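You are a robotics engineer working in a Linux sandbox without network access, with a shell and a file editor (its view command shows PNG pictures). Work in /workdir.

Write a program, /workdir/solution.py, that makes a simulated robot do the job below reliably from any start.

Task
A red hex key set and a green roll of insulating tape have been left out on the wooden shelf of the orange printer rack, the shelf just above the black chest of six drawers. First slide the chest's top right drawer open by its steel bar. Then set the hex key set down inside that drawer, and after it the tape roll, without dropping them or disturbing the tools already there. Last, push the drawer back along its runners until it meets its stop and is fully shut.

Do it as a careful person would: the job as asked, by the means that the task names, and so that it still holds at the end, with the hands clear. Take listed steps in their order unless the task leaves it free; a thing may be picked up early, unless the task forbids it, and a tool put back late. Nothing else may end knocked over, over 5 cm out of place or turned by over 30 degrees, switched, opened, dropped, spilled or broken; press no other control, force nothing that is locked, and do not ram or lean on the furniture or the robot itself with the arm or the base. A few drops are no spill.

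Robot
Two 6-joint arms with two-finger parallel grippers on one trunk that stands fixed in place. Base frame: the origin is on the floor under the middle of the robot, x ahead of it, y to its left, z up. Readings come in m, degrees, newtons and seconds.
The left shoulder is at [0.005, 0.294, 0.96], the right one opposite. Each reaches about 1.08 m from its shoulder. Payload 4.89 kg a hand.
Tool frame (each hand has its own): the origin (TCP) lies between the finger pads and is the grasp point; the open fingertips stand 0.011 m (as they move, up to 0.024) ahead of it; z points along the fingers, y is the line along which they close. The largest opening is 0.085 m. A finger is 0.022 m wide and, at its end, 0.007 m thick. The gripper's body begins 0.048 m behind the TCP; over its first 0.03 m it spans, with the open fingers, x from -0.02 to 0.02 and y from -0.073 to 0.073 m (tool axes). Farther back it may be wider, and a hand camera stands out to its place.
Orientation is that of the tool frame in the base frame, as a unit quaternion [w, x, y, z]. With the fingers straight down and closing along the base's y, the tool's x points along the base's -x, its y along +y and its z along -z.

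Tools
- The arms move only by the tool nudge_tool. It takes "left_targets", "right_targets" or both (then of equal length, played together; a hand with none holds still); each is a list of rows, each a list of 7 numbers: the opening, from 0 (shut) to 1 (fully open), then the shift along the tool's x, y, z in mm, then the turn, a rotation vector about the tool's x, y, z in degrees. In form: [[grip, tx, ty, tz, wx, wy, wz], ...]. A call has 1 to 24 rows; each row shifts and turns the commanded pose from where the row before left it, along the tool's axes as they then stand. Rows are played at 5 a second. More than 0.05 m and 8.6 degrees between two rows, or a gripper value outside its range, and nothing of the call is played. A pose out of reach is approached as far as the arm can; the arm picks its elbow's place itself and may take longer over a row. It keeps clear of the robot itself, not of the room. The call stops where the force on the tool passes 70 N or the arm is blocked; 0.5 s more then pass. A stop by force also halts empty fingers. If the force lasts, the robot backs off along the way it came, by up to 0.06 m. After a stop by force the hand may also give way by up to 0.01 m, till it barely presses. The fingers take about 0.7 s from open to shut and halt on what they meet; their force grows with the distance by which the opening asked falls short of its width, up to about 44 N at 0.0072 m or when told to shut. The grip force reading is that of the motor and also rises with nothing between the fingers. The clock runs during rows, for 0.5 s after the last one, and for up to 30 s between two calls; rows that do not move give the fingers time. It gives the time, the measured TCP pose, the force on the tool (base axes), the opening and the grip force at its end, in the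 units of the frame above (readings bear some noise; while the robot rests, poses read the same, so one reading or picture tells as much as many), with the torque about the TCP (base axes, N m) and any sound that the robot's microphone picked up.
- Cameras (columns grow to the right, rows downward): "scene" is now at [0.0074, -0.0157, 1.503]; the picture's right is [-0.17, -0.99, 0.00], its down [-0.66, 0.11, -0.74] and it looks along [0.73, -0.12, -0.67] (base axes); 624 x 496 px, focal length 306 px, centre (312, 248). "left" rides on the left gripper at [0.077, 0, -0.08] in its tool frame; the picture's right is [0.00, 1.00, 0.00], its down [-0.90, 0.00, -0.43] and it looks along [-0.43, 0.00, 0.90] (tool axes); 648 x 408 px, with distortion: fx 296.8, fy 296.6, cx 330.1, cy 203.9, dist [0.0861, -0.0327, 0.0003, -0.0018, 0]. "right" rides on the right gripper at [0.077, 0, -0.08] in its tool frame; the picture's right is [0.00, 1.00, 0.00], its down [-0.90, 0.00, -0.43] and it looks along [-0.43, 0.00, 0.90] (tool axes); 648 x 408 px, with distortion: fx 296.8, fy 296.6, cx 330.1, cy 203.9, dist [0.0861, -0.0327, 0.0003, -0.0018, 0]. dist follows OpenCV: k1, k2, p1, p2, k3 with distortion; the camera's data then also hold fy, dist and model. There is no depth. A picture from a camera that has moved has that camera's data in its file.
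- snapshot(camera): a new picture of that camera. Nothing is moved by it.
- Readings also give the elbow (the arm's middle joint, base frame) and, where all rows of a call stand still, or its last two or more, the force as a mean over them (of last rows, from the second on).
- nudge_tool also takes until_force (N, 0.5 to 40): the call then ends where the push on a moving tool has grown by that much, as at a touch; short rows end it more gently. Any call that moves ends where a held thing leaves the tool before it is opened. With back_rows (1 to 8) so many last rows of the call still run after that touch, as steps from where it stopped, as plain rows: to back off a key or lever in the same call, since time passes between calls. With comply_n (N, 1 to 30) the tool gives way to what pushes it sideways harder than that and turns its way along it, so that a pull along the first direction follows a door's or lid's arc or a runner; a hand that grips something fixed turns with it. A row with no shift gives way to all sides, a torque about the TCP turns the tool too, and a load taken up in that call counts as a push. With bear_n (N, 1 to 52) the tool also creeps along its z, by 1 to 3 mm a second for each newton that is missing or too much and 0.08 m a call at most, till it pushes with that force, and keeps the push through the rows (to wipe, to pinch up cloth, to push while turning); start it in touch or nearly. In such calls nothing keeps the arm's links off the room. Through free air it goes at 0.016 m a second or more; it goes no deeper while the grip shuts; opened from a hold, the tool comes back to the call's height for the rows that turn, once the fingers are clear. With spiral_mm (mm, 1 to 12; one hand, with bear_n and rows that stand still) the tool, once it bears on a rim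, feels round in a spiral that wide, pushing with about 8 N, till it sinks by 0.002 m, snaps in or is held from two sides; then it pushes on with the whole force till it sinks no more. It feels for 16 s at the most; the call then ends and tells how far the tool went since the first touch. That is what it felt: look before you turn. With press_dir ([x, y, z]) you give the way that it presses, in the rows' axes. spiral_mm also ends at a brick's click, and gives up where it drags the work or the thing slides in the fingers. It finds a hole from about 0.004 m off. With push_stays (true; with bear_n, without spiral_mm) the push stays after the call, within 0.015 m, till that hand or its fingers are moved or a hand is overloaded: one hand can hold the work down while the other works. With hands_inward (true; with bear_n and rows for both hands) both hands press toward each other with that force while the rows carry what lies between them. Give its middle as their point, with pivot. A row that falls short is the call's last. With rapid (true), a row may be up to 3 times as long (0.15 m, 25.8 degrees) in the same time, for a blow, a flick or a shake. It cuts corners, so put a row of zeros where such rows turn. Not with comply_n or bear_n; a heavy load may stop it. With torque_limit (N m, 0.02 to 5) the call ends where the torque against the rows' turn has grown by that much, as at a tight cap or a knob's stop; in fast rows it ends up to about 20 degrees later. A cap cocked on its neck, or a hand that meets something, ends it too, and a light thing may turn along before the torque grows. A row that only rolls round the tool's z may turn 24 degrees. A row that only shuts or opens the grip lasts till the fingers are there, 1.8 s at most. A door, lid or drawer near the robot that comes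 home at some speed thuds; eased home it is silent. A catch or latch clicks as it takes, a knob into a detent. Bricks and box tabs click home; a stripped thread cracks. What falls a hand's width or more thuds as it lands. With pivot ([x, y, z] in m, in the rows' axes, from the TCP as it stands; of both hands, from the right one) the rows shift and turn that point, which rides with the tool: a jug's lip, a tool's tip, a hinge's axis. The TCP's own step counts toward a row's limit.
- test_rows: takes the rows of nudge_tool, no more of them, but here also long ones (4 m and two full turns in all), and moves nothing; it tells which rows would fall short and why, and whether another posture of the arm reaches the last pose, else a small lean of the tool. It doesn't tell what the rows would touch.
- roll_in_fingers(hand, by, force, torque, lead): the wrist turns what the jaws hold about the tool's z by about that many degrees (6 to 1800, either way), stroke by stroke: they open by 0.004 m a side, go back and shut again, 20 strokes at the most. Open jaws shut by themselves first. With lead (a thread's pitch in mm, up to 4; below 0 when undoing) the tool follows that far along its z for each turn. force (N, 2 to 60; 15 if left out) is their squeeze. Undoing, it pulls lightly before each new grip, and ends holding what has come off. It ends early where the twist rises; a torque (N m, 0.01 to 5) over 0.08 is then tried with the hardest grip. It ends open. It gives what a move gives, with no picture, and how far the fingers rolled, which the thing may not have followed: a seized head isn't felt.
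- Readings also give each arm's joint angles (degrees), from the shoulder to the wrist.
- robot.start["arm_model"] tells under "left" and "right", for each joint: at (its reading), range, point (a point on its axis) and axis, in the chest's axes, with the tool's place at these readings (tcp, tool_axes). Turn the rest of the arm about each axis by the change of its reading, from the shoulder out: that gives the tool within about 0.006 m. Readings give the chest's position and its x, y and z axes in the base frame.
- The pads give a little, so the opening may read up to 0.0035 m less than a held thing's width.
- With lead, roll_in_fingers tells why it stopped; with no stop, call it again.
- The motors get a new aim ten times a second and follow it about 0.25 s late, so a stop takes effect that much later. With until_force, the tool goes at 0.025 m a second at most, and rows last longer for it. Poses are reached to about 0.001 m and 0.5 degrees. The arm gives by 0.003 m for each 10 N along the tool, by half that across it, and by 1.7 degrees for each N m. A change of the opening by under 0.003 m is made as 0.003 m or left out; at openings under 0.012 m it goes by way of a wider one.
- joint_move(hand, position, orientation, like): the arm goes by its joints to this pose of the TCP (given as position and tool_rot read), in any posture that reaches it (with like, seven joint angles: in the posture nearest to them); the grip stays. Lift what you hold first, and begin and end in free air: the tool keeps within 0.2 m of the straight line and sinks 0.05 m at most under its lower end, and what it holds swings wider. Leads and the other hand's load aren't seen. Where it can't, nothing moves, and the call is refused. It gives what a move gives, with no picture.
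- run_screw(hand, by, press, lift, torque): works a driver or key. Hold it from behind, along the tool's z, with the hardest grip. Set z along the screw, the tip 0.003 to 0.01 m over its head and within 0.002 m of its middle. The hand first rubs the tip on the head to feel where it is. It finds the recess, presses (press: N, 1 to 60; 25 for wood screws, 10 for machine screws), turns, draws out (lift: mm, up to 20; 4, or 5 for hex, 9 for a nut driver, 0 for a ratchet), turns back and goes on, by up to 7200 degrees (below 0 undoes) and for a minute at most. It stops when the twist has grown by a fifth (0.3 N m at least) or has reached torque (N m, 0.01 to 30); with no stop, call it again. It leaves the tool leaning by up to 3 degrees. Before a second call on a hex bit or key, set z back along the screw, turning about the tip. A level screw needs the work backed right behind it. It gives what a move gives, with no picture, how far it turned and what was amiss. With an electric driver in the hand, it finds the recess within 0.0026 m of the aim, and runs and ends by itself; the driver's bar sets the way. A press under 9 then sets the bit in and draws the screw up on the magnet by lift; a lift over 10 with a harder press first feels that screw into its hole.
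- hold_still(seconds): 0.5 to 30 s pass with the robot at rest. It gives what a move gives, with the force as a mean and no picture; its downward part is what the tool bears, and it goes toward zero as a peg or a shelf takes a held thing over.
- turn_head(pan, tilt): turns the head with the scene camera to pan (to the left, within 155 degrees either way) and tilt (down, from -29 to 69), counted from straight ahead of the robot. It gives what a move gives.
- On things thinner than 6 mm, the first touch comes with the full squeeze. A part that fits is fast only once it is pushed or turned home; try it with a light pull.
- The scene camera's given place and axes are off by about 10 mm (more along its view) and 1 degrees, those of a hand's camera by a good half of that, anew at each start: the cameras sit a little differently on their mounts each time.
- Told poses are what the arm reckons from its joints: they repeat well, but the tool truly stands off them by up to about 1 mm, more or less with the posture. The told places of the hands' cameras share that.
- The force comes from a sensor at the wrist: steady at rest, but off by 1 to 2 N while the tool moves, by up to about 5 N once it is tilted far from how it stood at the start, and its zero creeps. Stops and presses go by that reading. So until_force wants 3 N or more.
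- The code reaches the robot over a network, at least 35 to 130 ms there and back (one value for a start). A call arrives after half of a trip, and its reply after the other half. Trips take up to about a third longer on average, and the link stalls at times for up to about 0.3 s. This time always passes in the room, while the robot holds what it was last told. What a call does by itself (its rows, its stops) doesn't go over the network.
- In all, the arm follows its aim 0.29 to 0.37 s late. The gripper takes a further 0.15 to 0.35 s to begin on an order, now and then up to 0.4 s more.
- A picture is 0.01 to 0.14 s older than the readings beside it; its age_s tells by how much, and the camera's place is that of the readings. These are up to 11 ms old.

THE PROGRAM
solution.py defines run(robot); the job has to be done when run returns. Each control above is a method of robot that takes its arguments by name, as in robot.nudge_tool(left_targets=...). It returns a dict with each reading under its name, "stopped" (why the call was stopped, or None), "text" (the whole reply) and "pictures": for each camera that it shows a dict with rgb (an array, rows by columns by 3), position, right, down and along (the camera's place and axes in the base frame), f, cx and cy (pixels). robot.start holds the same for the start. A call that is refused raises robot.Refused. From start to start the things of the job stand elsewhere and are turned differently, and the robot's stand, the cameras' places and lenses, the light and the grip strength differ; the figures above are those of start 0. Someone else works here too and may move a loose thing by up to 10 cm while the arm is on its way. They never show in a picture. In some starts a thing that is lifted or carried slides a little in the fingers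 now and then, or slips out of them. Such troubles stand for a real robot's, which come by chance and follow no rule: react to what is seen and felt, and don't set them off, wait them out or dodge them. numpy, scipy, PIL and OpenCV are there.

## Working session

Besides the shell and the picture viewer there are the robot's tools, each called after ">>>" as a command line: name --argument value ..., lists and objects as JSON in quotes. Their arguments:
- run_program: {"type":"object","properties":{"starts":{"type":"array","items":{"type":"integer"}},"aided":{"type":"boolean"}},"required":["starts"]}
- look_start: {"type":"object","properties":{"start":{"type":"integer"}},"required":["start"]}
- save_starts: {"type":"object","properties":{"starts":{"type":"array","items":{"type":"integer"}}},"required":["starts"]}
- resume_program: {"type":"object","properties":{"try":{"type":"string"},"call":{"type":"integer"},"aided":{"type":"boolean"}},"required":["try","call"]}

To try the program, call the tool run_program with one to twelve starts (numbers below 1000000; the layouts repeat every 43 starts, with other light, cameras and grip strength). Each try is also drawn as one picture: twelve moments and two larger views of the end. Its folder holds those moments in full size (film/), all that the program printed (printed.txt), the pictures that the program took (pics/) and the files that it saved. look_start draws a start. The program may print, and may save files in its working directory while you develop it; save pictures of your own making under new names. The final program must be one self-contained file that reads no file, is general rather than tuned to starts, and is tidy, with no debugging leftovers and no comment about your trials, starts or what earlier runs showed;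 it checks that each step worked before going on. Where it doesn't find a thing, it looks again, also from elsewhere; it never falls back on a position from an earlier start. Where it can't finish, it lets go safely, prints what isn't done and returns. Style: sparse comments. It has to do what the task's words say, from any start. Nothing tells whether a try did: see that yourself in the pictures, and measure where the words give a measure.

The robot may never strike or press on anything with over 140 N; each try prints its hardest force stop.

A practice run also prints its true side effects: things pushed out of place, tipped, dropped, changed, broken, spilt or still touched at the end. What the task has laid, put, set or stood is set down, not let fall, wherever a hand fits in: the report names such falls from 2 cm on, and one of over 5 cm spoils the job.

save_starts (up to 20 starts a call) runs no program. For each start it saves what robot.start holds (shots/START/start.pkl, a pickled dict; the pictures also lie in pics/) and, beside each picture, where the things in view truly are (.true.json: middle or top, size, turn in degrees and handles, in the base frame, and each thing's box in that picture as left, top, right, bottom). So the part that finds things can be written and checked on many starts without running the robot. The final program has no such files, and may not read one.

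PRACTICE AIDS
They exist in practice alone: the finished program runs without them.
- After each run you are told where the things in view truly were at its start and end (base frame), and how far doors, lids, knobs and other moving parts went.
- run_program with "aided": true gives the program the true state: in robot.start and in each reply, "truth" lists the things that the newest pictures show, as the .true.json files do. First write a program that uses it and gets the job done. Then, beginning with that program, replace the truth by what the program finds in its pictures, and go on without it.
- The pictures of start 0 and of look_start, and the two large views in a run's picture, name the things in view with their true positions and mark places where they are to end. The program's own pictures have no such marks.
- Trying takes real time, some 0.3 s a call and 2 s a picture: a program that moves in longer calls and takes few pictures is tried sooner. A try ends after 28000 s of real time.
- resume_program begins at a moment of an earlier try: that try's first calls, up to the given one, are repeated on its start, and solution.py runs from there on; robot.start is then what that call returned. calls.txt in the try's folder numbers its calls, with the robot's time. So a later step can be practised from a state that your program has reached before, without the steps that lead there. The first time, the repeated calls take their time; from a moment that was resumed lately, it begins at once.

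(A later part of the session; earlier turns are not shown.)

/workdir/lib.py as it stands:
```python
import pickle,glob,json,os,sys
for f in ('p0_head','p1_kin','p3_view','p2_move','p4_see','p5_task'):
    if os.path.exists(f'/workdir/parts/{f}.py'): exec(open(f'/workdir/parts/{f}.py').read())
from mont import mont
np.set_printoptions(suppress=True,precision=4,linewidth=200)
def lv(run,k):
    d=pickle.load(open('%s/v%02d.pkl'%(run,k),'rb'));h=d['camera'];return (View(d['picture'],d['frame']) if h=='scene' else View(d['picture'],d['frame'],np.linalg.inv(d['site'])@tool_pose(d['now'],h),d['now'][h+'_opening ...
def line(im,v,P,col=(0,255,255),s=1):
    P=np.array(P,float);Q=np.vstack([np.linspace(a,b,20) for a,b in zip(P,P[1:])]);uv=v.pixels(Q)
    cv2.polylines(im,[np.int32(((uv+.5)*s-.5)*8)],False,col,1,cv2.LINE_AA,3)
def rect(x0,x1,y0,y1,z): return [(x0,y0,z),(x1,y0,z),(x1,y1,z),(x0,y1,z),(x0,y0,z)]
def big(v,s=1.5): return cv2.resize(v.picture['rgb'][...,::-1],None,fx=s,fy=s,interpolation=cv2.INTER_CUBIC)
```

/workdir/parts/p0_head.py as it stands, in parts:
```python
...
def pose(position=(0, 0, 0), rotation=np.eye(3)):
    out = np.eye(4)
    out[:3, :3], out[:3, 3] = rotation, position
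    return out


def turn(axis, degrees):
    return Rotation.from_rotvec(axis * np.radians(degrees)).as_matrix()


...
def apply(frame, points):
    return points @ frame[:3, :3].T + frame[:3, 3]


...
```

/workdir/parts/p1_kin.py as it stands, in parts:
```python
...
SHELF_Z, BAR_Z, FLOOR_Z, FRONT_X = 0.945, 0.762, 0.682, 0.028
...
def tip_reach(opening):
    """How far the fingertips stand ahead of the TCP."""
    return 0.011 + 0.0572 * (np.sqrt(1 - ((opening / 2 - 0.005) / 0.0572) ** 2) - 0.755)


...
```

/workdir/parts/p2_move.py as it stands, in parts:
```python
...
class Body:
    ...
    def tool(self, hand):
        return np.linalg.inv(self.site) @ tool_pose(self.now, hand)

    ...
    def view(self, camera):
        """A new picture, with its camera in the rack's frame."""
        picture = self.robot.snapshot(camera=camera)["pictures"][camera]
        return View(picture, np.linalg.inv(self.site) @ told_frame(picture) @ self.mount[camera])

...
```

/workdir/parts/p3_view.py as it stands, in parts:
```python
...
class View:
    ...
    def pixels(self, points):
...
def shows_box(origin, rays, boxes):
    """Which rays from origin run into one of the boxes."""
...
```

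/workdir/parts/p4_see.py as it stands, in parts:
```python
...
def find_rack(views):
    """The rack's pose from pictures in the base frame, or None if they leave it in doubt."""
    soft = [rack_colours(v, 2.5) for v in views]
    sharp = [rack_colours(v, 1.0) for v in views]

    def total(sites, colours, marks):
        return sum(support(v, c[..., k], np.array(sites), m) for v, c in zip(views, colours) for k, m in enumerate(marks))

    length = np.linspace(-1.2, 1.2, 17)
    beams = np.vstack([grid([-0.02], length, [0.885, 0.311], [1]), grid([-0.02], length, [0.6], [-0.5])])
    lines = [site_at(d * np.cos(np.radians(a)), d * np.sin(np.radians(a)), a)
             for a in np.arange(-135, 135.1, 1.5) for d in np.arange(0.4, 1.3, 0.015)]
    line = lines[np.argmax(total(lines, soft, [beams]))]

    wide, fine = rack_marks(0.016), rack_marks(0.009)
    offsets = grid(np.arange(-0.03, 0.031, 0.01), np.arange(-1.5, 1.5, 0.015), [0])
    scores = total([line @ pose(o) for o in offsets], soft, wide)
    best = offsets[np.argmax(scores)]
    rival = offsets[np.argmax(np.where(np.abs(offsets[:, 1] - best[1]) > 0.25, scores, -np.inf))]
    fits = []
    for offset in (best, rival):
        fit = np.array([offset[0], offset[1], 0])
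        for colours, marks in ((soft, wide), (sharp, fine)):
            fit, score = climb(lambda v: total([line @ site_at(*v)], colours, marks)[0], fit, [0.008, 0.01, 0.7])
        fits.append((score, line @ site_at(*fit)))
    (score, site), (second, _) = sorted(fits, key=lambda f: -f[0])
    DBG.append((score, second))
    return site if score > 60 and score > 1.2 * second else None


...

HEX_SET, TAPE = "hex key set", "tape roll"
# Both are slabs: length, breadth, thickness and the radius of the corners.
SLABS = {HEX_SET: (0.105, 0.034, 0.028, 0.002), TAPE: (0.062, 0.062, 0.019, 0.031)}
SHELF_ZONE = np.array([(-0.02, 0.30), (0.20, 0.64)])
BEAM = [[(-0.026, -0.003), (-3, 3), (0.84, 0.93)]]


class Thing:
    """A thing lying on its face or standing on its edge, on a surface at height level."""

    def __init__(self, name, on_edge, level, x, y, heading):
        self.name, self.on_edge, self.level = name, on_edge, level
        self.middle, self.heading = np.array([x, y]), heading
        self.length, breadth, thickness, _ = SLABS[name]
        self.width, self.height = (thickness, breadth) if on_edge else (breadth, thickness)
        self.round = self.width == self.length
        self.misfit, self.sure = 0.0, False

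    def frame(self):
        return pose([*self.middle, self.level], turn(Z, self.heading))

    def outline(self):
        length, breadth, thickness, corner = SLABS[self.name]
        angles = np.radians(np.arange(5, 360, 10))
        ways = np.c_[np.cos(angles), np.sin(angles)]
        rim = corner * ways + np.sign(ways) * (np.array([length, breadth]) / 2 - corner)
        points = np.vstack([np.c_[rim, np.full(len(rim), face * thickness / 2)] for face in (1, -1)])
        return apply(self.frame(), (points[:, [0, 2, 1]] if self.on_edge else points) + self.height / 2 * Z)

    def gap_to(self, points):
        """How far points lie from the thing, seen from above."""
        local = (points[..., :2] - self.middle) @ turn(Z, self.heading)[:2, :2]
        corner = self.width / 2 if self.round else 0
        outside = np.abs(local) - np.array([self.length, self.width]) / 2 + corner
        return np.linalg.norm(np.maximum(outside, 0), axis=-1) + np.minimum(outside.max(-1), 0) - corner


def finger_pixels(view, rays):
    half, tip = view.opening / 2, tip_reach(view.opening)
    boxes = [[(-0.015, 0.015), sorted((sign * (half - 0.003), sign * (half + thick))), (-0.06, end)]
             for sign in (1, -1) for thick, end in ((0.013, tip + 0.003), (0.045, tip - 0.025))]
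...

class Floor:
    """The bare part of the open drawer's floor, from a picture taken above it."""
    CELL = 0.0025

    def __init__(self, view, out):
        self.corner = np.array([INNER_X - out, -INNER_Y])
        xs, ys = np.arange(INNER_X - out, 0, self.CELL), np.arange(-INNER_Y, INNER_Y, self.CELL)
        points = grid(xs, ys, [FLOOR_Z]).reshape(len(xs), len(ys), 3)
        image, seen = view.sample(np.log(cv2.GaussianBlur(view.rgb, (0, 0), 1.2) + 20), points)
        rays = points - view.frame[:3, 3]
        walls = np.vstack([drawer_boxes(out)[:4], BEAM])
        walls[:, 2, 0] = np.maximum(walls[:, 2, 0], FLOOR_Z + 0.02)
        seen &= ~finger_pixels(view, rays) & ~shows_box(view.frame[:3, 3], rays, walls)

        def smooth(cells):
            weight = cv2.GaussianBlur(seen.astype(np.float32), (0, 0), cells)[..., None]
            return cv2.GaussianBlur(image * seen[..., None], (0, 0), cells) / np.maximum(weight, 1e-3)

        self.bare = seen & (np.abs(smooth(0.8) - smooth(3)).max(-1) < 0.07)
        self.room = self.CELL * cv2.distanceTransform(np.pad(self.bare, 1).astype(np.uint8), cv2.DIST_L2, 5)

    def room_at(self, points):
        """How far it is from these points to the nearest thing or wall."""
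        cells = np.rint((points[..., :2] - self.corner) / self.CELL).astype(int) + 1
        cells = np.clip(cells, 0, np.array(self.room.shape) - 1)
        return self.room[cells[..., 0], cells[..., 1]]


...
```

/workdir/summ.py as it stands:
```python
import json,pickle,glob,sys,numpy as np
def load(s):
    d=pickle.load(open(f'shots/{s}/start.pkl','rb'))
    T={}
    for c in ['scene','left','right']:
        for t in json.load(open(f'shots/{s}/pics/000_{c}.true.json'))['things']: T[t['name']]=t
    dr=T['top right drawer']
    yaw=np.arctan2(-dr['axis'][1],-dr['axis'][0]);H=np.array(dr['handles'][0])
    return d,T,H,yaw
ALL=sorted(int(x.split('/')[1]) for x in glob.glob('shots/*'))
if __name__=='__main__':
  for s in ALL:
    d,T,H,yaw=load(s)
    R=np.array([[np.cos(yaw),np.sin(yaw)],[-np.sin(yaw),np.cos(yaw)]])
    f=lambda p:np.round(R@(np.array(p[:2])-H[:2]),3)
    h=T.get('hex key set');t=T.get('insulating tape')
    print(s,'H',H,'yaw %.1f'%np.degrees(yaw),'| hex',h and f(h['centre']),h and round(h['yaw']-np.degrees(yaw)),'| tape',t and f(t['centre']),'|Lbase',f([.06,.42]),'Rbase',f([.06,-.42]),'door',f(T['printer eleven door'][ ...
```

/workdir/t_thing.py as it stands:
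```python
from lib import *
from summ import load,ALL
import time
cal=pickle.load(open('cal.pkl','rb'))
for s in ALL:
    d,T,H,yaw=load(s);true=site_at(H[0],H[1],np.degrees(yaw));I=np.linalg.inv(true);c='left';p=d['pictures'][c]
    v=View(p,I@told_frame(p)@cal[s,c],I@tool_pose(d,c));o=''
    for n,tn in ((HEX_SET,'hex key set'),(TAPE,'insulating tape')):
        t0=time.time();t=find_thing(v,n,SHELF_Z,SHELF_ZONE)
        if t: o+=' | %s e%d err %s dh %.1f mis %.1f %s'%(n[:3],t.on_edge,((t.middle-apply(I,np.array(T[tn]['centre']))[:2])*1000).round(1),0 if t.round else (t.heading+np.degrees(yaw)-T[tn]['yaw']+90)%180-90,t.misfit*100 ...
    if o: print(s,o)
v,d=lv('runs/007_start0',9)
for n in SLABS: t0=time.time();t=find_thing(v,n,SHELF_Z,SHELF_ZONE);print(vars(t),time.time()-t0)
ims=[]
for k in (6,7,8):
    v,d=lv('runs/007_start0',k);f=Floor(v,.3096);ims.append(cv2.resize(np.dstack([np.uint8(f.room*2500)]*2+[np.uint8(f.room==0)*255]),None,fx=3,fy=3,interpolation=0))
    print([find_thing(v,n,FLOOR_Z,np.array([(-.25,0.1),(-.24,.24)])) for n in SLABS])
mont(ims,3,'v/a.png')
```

View /workdir/v/a.png

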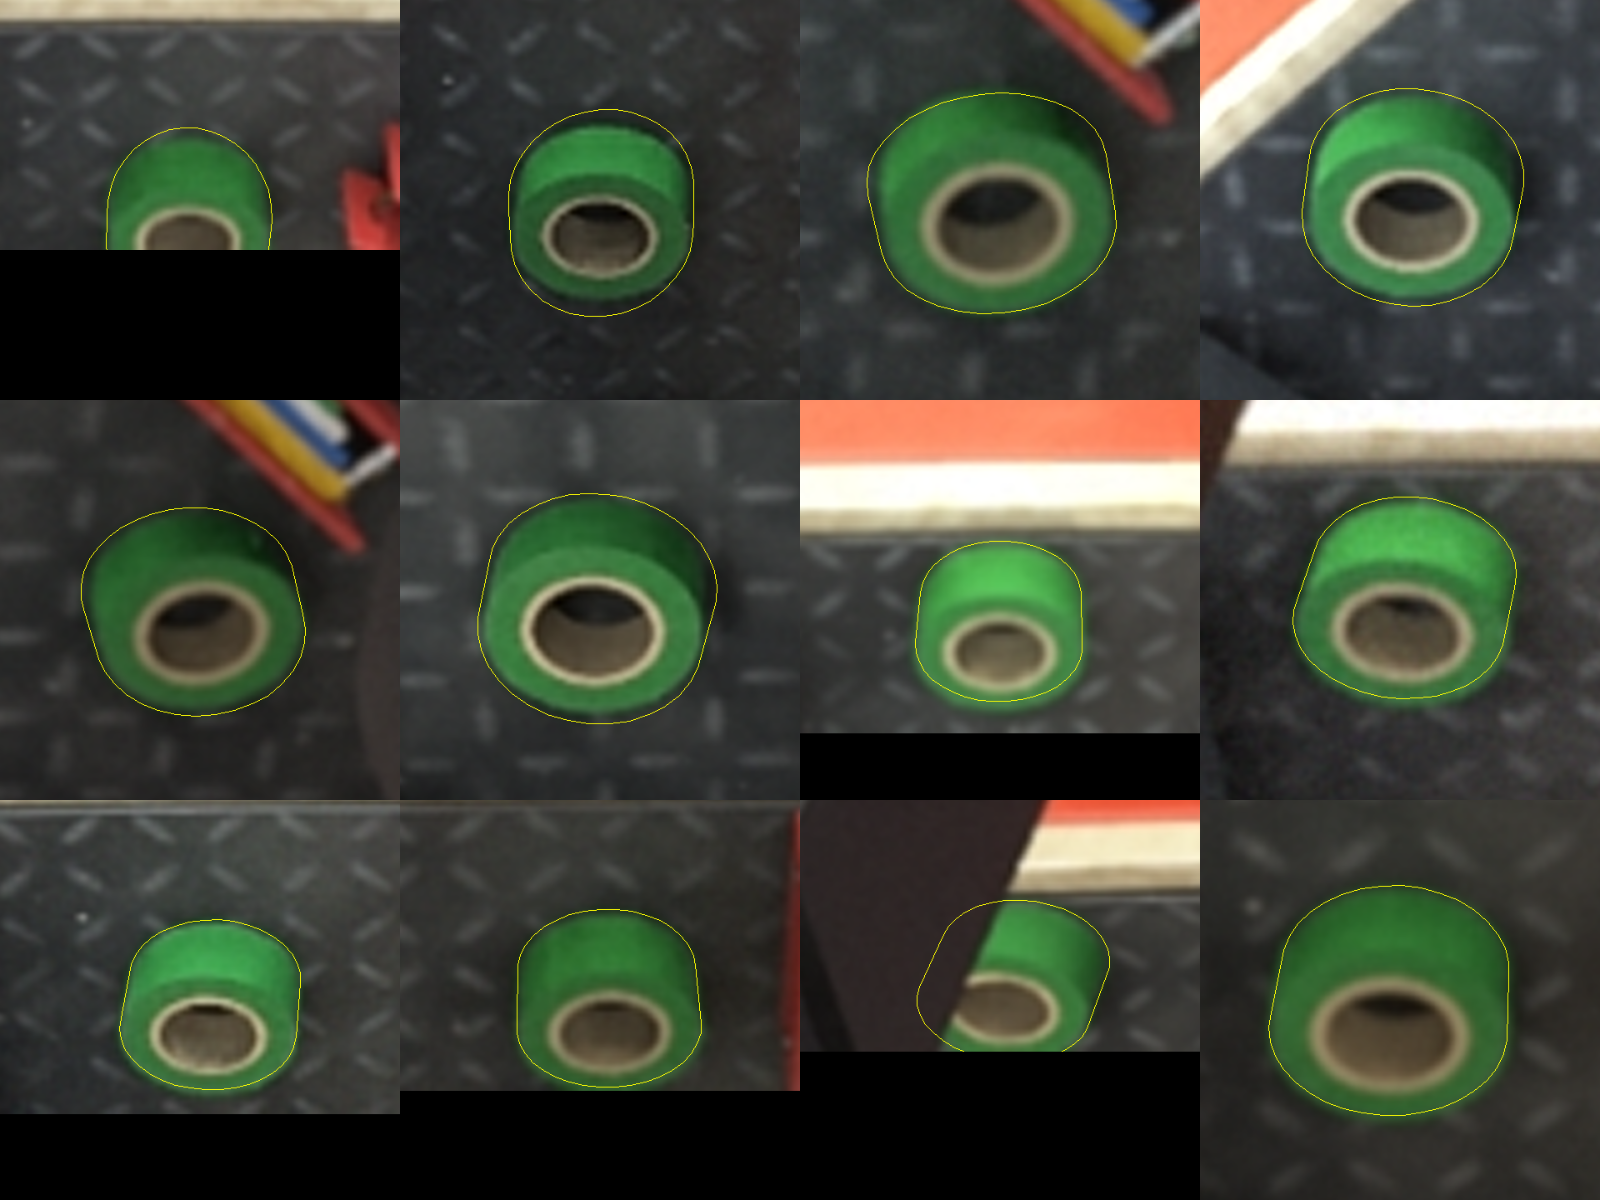

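```bash
cd /workdir && cat t_rack.py && python3 - <<'E'
s=open('parts/p4_see.py').read()
a=s.index('HEX_SET, TAPE =');b=s.index('class Floor:')
new='''HEX_SET, TAPE = "hex key set", "tape roll"
# Length, width, height and the radius of the corners.
SIZES = {HEX_SET: (0.105, 0.034, 0.028, 0.002), TAPE: (0.062, 0.062, 0.019, 0.031)}
SHELF_ZONE = np.array([(-0.03, 0.30), (0.20, 0.64)])
BEAM = [[(-0.026, -0.003), (-3, 3), (0.84, 0.93)]]


class Thing:
    """A thing lying on a surface at height level."""

    def __init__(self, name, level, x=0.0, y=0.0, heading=0.0):
        self.name, self.level, self.middle = name, level, np.array([x, y])
        self.length, self.width, self.height, self.corner = SIZES[name]
        self.round = self.width == self.length
        self.heading = 0.0 if self.round else heading
        self.misfit, self.sure = 0.0, False

    def outline(self):
        """Points round its bottom and its top."""
        angles = np.radians(np.arange(5, 360, 10))
        ways = np.c_[np.cos(angles), np.sin(angles)]
        rim = self.corner * ways + np.sign(ways) * (np.array([self.length, self.width]) / 2 - self.corner)
        points = np.vstack([np.c_[rim, np.full(len(rim), z)] for z in (0, self.height)])
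        return apply(pose([*self.middle, self.level], turn(Z, self.heading)), points)

    def box(self):
        return np.c_[self.outline().min(0), self.outline().max(0)]

    def gap_to(self, points):
        """How far points lie from the thing, seen from above."""
        local = (points[..., :2] - self.middle) @ turn(Z, self.heading)[:2, :2]
        outside = np.abs(local) - np.array([self.length, self.width]) / 2 + self.corner
        return np.linalg.norm(np.maximum(outside, 0), axis=-1) + np.minimum(outside.max(-1), 0) - self.corner


def finger_pixels(view, rays):
    half, tip = view.opening / 2, tip_reach(view.opening)
    boxes = [[(-0.015, 0.015), sorted((sign * (half - 0.003), sign * (half + thick))), (-0.06, end)]
             for sign in (1, -1) for thick, end in ((0.013, tip + 0.003), (0.045, tip - 0.025))]
    return shows_box(apply(np.linalg.inv(view.tool), view.frame[:3, 3]), rays @ view.tool[:3, :3], boxes)


def fit_outline(view, name, level, pixels, ground, unknown):
    """The lie of the thing whose outline best encloses the pixels; ground is where they point to."""
    angles = np.radians(np.arange(0, 360, 15))
    ways = np.stack([np.cos(angles), np.sin(angles)])
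    extent = (pixels @ ways).max(0)
    cut = unknown[tuple(pixels[(pixels @ ways).argmax(0)].T[::-1])]
    middle = ground.mean(0)
    axis = np.linalg.eigh(np.cov(ground.T))[1][:, 1]
    scale = np.linalg.norm(view.frame[:3, 3] - [*middle, level]) / view.picture["f"]

    def misses(v):
        *lie, halo = v
        miss = extent - halo - (view.pixels(Thing(name, level, *lie).outline()) @ ways).max(0)
        return scale * np.r_[np.where(cut & (miss < 0), 0.02 * miss, miss), 1.5 * (halo - 0.4)]

    found = least_squares(misses, [*middle, np.degrees(np.arctan2(axis[1], axis[0])), 0.4],
                          x_scale=[0.01, 0.01, 10, 3], loss="soft_l1", f_scale=0.001, max_nfev=25)
    thing = Thing(name, level, *found.x[:3])
    thing.misfit = np.sqrt((found.fun ** 2).sum() / max((~cut).sum() - 3, 1)) + 0.006 * cut.mean() ** 6
    thing.sure = thing.misfit < 0.003
    return thing


def find_thing(view, name, level, zone):
    """The thing on the surface at this level, within the zone's x and y ranges, or None."""
    rays, origin = view.rays(), view.frame[:3, 3]
    ground = origin[:2] + rays[..., :2] * ((level + 0.014 - origin[2]) / np.minimum(rays[..., 2:], -1e-3))
    inside = ((ground > zone[:, 0] - 0.06) & (ground < zone[:, 1] + 0.06)).all(-1)
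    hidden = finger_pixels(view, rays) | shows_box(origin, rays, BEAM) | ~inside
    hidden[[0, -1]] = hidden[:, [0, -1]] = True
    if (~hidden).sum() < 500:
        return None
    rgb = cv2.GaussianBlur(view.rgb, (0, 0), 0.8)
    grey = np.median(rgb[~hidden], 0) + 5
    r, g, b = (rgb * np.clip(grey.mean() / grey, 0.8, 1.25)).transpose(2, 0, 1)
    if name == HEX_SET:
        coloured = r - np.maximum(g, b) - np.abs(g - b) > 0.22 * (r + 25)
    else:
        coloured = g - np.maximum(r, b) > 0.16 * (g + 25)
    _, labels, stats, _ = cv2.connectedComponentsWithStats((coloured & ~hidden).astype(np.uint8))
    blobs = [k for k in np.argsort(-stats[:, 4])[:9] if k and stats[k, 4] >= 30]
    middles = {k: ground[labels == k].mean(0) for k in blobs}
    groups = set()
    for k in blobs:
        near = [j for j in blobs if np.linalg.norm(middles[j] - middles[k]) < 0.06]
        groups |= {frozenset(near)} | {frozenset((k, j)) for j in near}
    unknown = cv2.dilate(hidden.astype(np.uint8), np.ones((5, 5))) > 0
    members = [np.isin(labels, list(group)) for group in groups]
    fits = [fit_outline(view, name, level, np.argwhere(member)[:, ::-1], ground[member], unknown)
            for member in members if np.ptp(ground[member], axis=0).max() > 0.035]
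    fits = [f for f in fits if f.misfit < 0.006 and ((f.middle > zone[:, 0]) & (f.middle < zone[:, 1])).all()]
    return min(fits, key=lambda f: f.misfit, default=None)


'''
s=s[:a]+new+s[b:]
s=s.replace("score > 60 and","score > 45 and")
open('parts/p4_see.py','w').write(s)
s=open('t_thing.py').read().replace("e%d ","").replace("t.on_edge,","").replace("SLABS","SIZES").replace("print([find_thing(v,n,FLOOR_Z,np.array([(-.25,0.1),(-.24,.24)])) for n in SIZES])","print([(t.misfit,t.middle) if t else None for t in [find_thing(v,n,FLOOR_Z,np.array([(-.25,0.1),(-.24,.24)])) for n in SIZES]])")
open('t_thing.py','w').write(s)
E
python3 t_thing.py | cut -c1-150
```

```text
from lib import *
from summ import load,ALL
import time
cal=pickle.load(open('cal.pkl','rb')) if os.path.exists('cal.pkl') else {}
E=[]
for s in ALL:
    d,T,H,yaw=load(s);true=site_at(H[0],H[1],np.degrees(yaw));vs=[]
    for c,p in d['pictures'].items():
        if (s,c) not in cal: cal[s,c]=np.eye(4) if c=='scene' else calibrate(p,tool_pose(d,c))[0]
        vs.append(View(p,told_frame(p)@cal[s,c]))
    t=time.time();site=find_rack(vs)
    if site is None: print(s,None,DBG[-1]);continue
    e=np.linalg.inv(true)@site;E.append([s,e[0,3]*1000,e[1,3]*1000,np.degrees(np.arctan2(e[1,0],e[0,0])),*DBG[-1],time.time()-t])
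pickle.dump(cal,open('cal.pkl','wb'))
E=np.array(E);np.set_printoptions(precision=1);print(E.mean(0),E.std(0),E.min(0),E.max(0),sep='\n');print(E[np.argsort(-np.abs(E[:,1:3]).max(1))[:6]]);print(E[np.argsort(E[:,4]/E[:,5])[:5]])
0  | tap err [-12.2  -0.9] dh 0.0 mis 0.3 S
1  | hex err [4.8 3.8] dh -0.1 mis 1.0 S | tap err [0.9 3. ] dh 0.0 mis 0.5 S
2  | hex err [2.8 0.5] dh -1.6 mis 2.8 S | tap err [2.  1.4] dh 0.0 mis 0.9 S
4  | hex err [-6.2  2.6] dh 0.5 mis 1.3 S | tap err [-3.5  3.6] dh 0.0 mis 0.6 S
5  | hex err [-5.8  3.4] dh 1.2 mis 1.2 S | tap err [-6.4  4. ] dh 0.0 mis 0.7 S
6  | hex err [ 9.3 -4.4] dh 0.0 mis 2.0 S | tap err [ 7.2 -5.4] dh 0.0 mis 0.5 S
7  | hex err [4.1 0.2] dh -1.2 mis 1.0 S | tap err [ 3.6 -0.1] dh 0.0 mis 0.7 S
8  | hex err [-1.2  1. ] dh 1.4 mis 1.4 S | tap err [-5.2  0.2] dh 0.0 mis 0.7 S
9  | hex err [-5.   3.2] dh 0.1 mis 1.5 S | tap err [-5.4  3.8] dh 0.0 mis 0.3 S
10  | hex err [-2.4 -1.8] dh 0.5 mis 0.9 S | tap err [-2.8 -1.7] dh 0.0 mis 0.5 S
11  | hex err [-5.8  2.4] dh -1.0 mis 1.5 S | tap err [-12.5   5.2] dh 0.0 mis 2.3 S
12  | hex err [-2.1 -2.6] dh -1.1 mis 1.3 S | tap err [-4.5 -1.6] dh 0.0 mis 0.5 S
13  | hex err [0.4 1.7] dh -1.2 mis 1.1 S | tap err [-0.9  2.1] dh 0.0 mis 0.7 S
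14  | hex err [ 3.2 -4.8] dh -0.5 mis 1.5 S | tap err [-7.7 -2.4] dh 0.0 mis 1.9 S
15  | hex err [ 2.1 -0.1] dh 0.1 mis 1.0 S | tap err [2.  0.2] dh 0.0 mis 0.7 S
16  | hex err [-3.7  1.6] dh -1.6 mis 2.9 S
17  | hex err [-4.2  0.6] dh 1.5 mis 1.7 S | tap err [-5.4 -0.3] dh 0.0 mis 0.6 S
18  | hex err [ 3.2 -2.9] dh -0.4 mis 1.1 S
19  | hex err [-3.   9.7] dh 16.9 mis 2.8 S | tap err [-7.3  0.8] dh 0.0 mis 2.6 S
20  | hex err [-3.2  2.4] dh 0.0 mis 1.3 S | tap err [-2.6  3.4] dh 0.0 mis 0.5 S
21  | hex err [3.  2.2] dh 0.1 mis 1.0 S | tap err [3.5 3.8] dh 0.0 mis 0.4 S
22  | hex err [3.1 0.2] dh -1.5 mis 1.7 S | tap err [ 2.5 -0.5] dh 0.0 mis 0.6 S
23  | tap err [-3.4  2.9] dh 0.0 mis 0.4 S
24  | hex err [ 12.1 -14.1] dh -4.3 mis 3.2 
25  | hex err [ 2.6 -0.3] dh 1.5 mis 1.8 S
26  | hex err [2.1 1. ] dh 1.4 mis 1.5 S | tap err [ 0.4 -0. ] dh 0.0 mis 0.6 S
28  | hex err [-7.1 -0.7] dh 0.8 mis 5.0  | tap err [-9.4  3.9] dh 0.0 mis 0.4 S
30  | hex err [-2.9 -4. ] dh 1.5 mis 1.1 S | tap err [-2.3 -2.2] dh 0.0 mis 0.4 S
31  | hex err [-3.2  0.1] dh 0.4 mis 0.9 S | tap err [-2.6  2. ] dh 0.0 mis 0.4 S
32  | hex err [-3.4  3.8] dh 0.1 mis 5.8 
33  | hex err [ 7.7 -2. ] dh -1.6 mis 1.5 S | tap err [ 4.3 -1.9] dh 0.0 mis 0.5 S
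34  | hex err [ 0.5 -2.8] dh 1.3 mis 0.8 S | tap err [-0.3 -2.5] dh 0.0 mis 0.5 S
35  | hex err [-6.9 -1.7] dh 0.6 mis 2.0 S | tap err [-8.3  0.7] dh 0.0 mis 0.7 S
36  | hex err [-0.4  3.2] dh 1.2 mis 0.8 S | tap err [0.2 4.1] dh 0.0 mis 0.8 S
37  | hex err [12.8  1.1] dh 0.4 mis 1.4 S | tap err [12.4 -0.8] dh 0.0 mis 0.7 S
38  | hex err [-2.   0.1] dh -0.3 mis 1.4 S | tap err [-2.5  0.8] dh 0.0 mis 0.6 S
39  | hex err [1.4 2.7] dh 1.2 mis 1.4 S | tap err [2.3 3.4] dh 0.0 mis 0.7 S
40  | hex err [-15.1   5. ] dh 3.3 mis 1.8 S | tap err [-10.9   7.6] dh 0.0 mis 0.5 S
41  | hex err [-5.2 -2.9] dh -3.8 mis 1.5 S | tap err [-10.4   1.1] dh 0.0 mis 0.4 S
42  | hex err [0.7 2.4] dh 1.5 mis 1.2 S | tap err [-1.1  1.8] dh 0.0 mis 0.7 S
43  | hex err [-4.  -2.8] dh -0.5 mis 1.3 S | tap err [-7.8 -1.1] dh 0.0 mis 0.5 S
53  | hex err [ 2.3 -5.1] dh -1.4 mis 1.0 S | tap err [ 0.2 -4.3] dh 0.0 mis 0.6 S
58  | hex err [-0.8 -2.5] dh 0.4 mis 0.8 S | tap err [-0.5 -2.4] dh 0.0 mis 0.5 S
{'name': 'hex key set', 'level': 0.945, 'middle': array([0.0484, 0.4415]), 'length': 0.105, 'width': 0.034, 'height': 0.028, 'corner': 0.002, 'round':
{'name': 'tape roll', 'level': 0.945, 'middle': array([0.0571, 0.2994]), 'length': 0.062, 'width': 0.062, 'height': 0.019, 'corner': 0.031, 'round': T
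[(np.float64(0.0036750005511930013), array([-0.0604,  0.1495])), None]
[(np.float64(0.0017451999355018778), array([-0.0554,  0.1628])), None]
[None, None]
```

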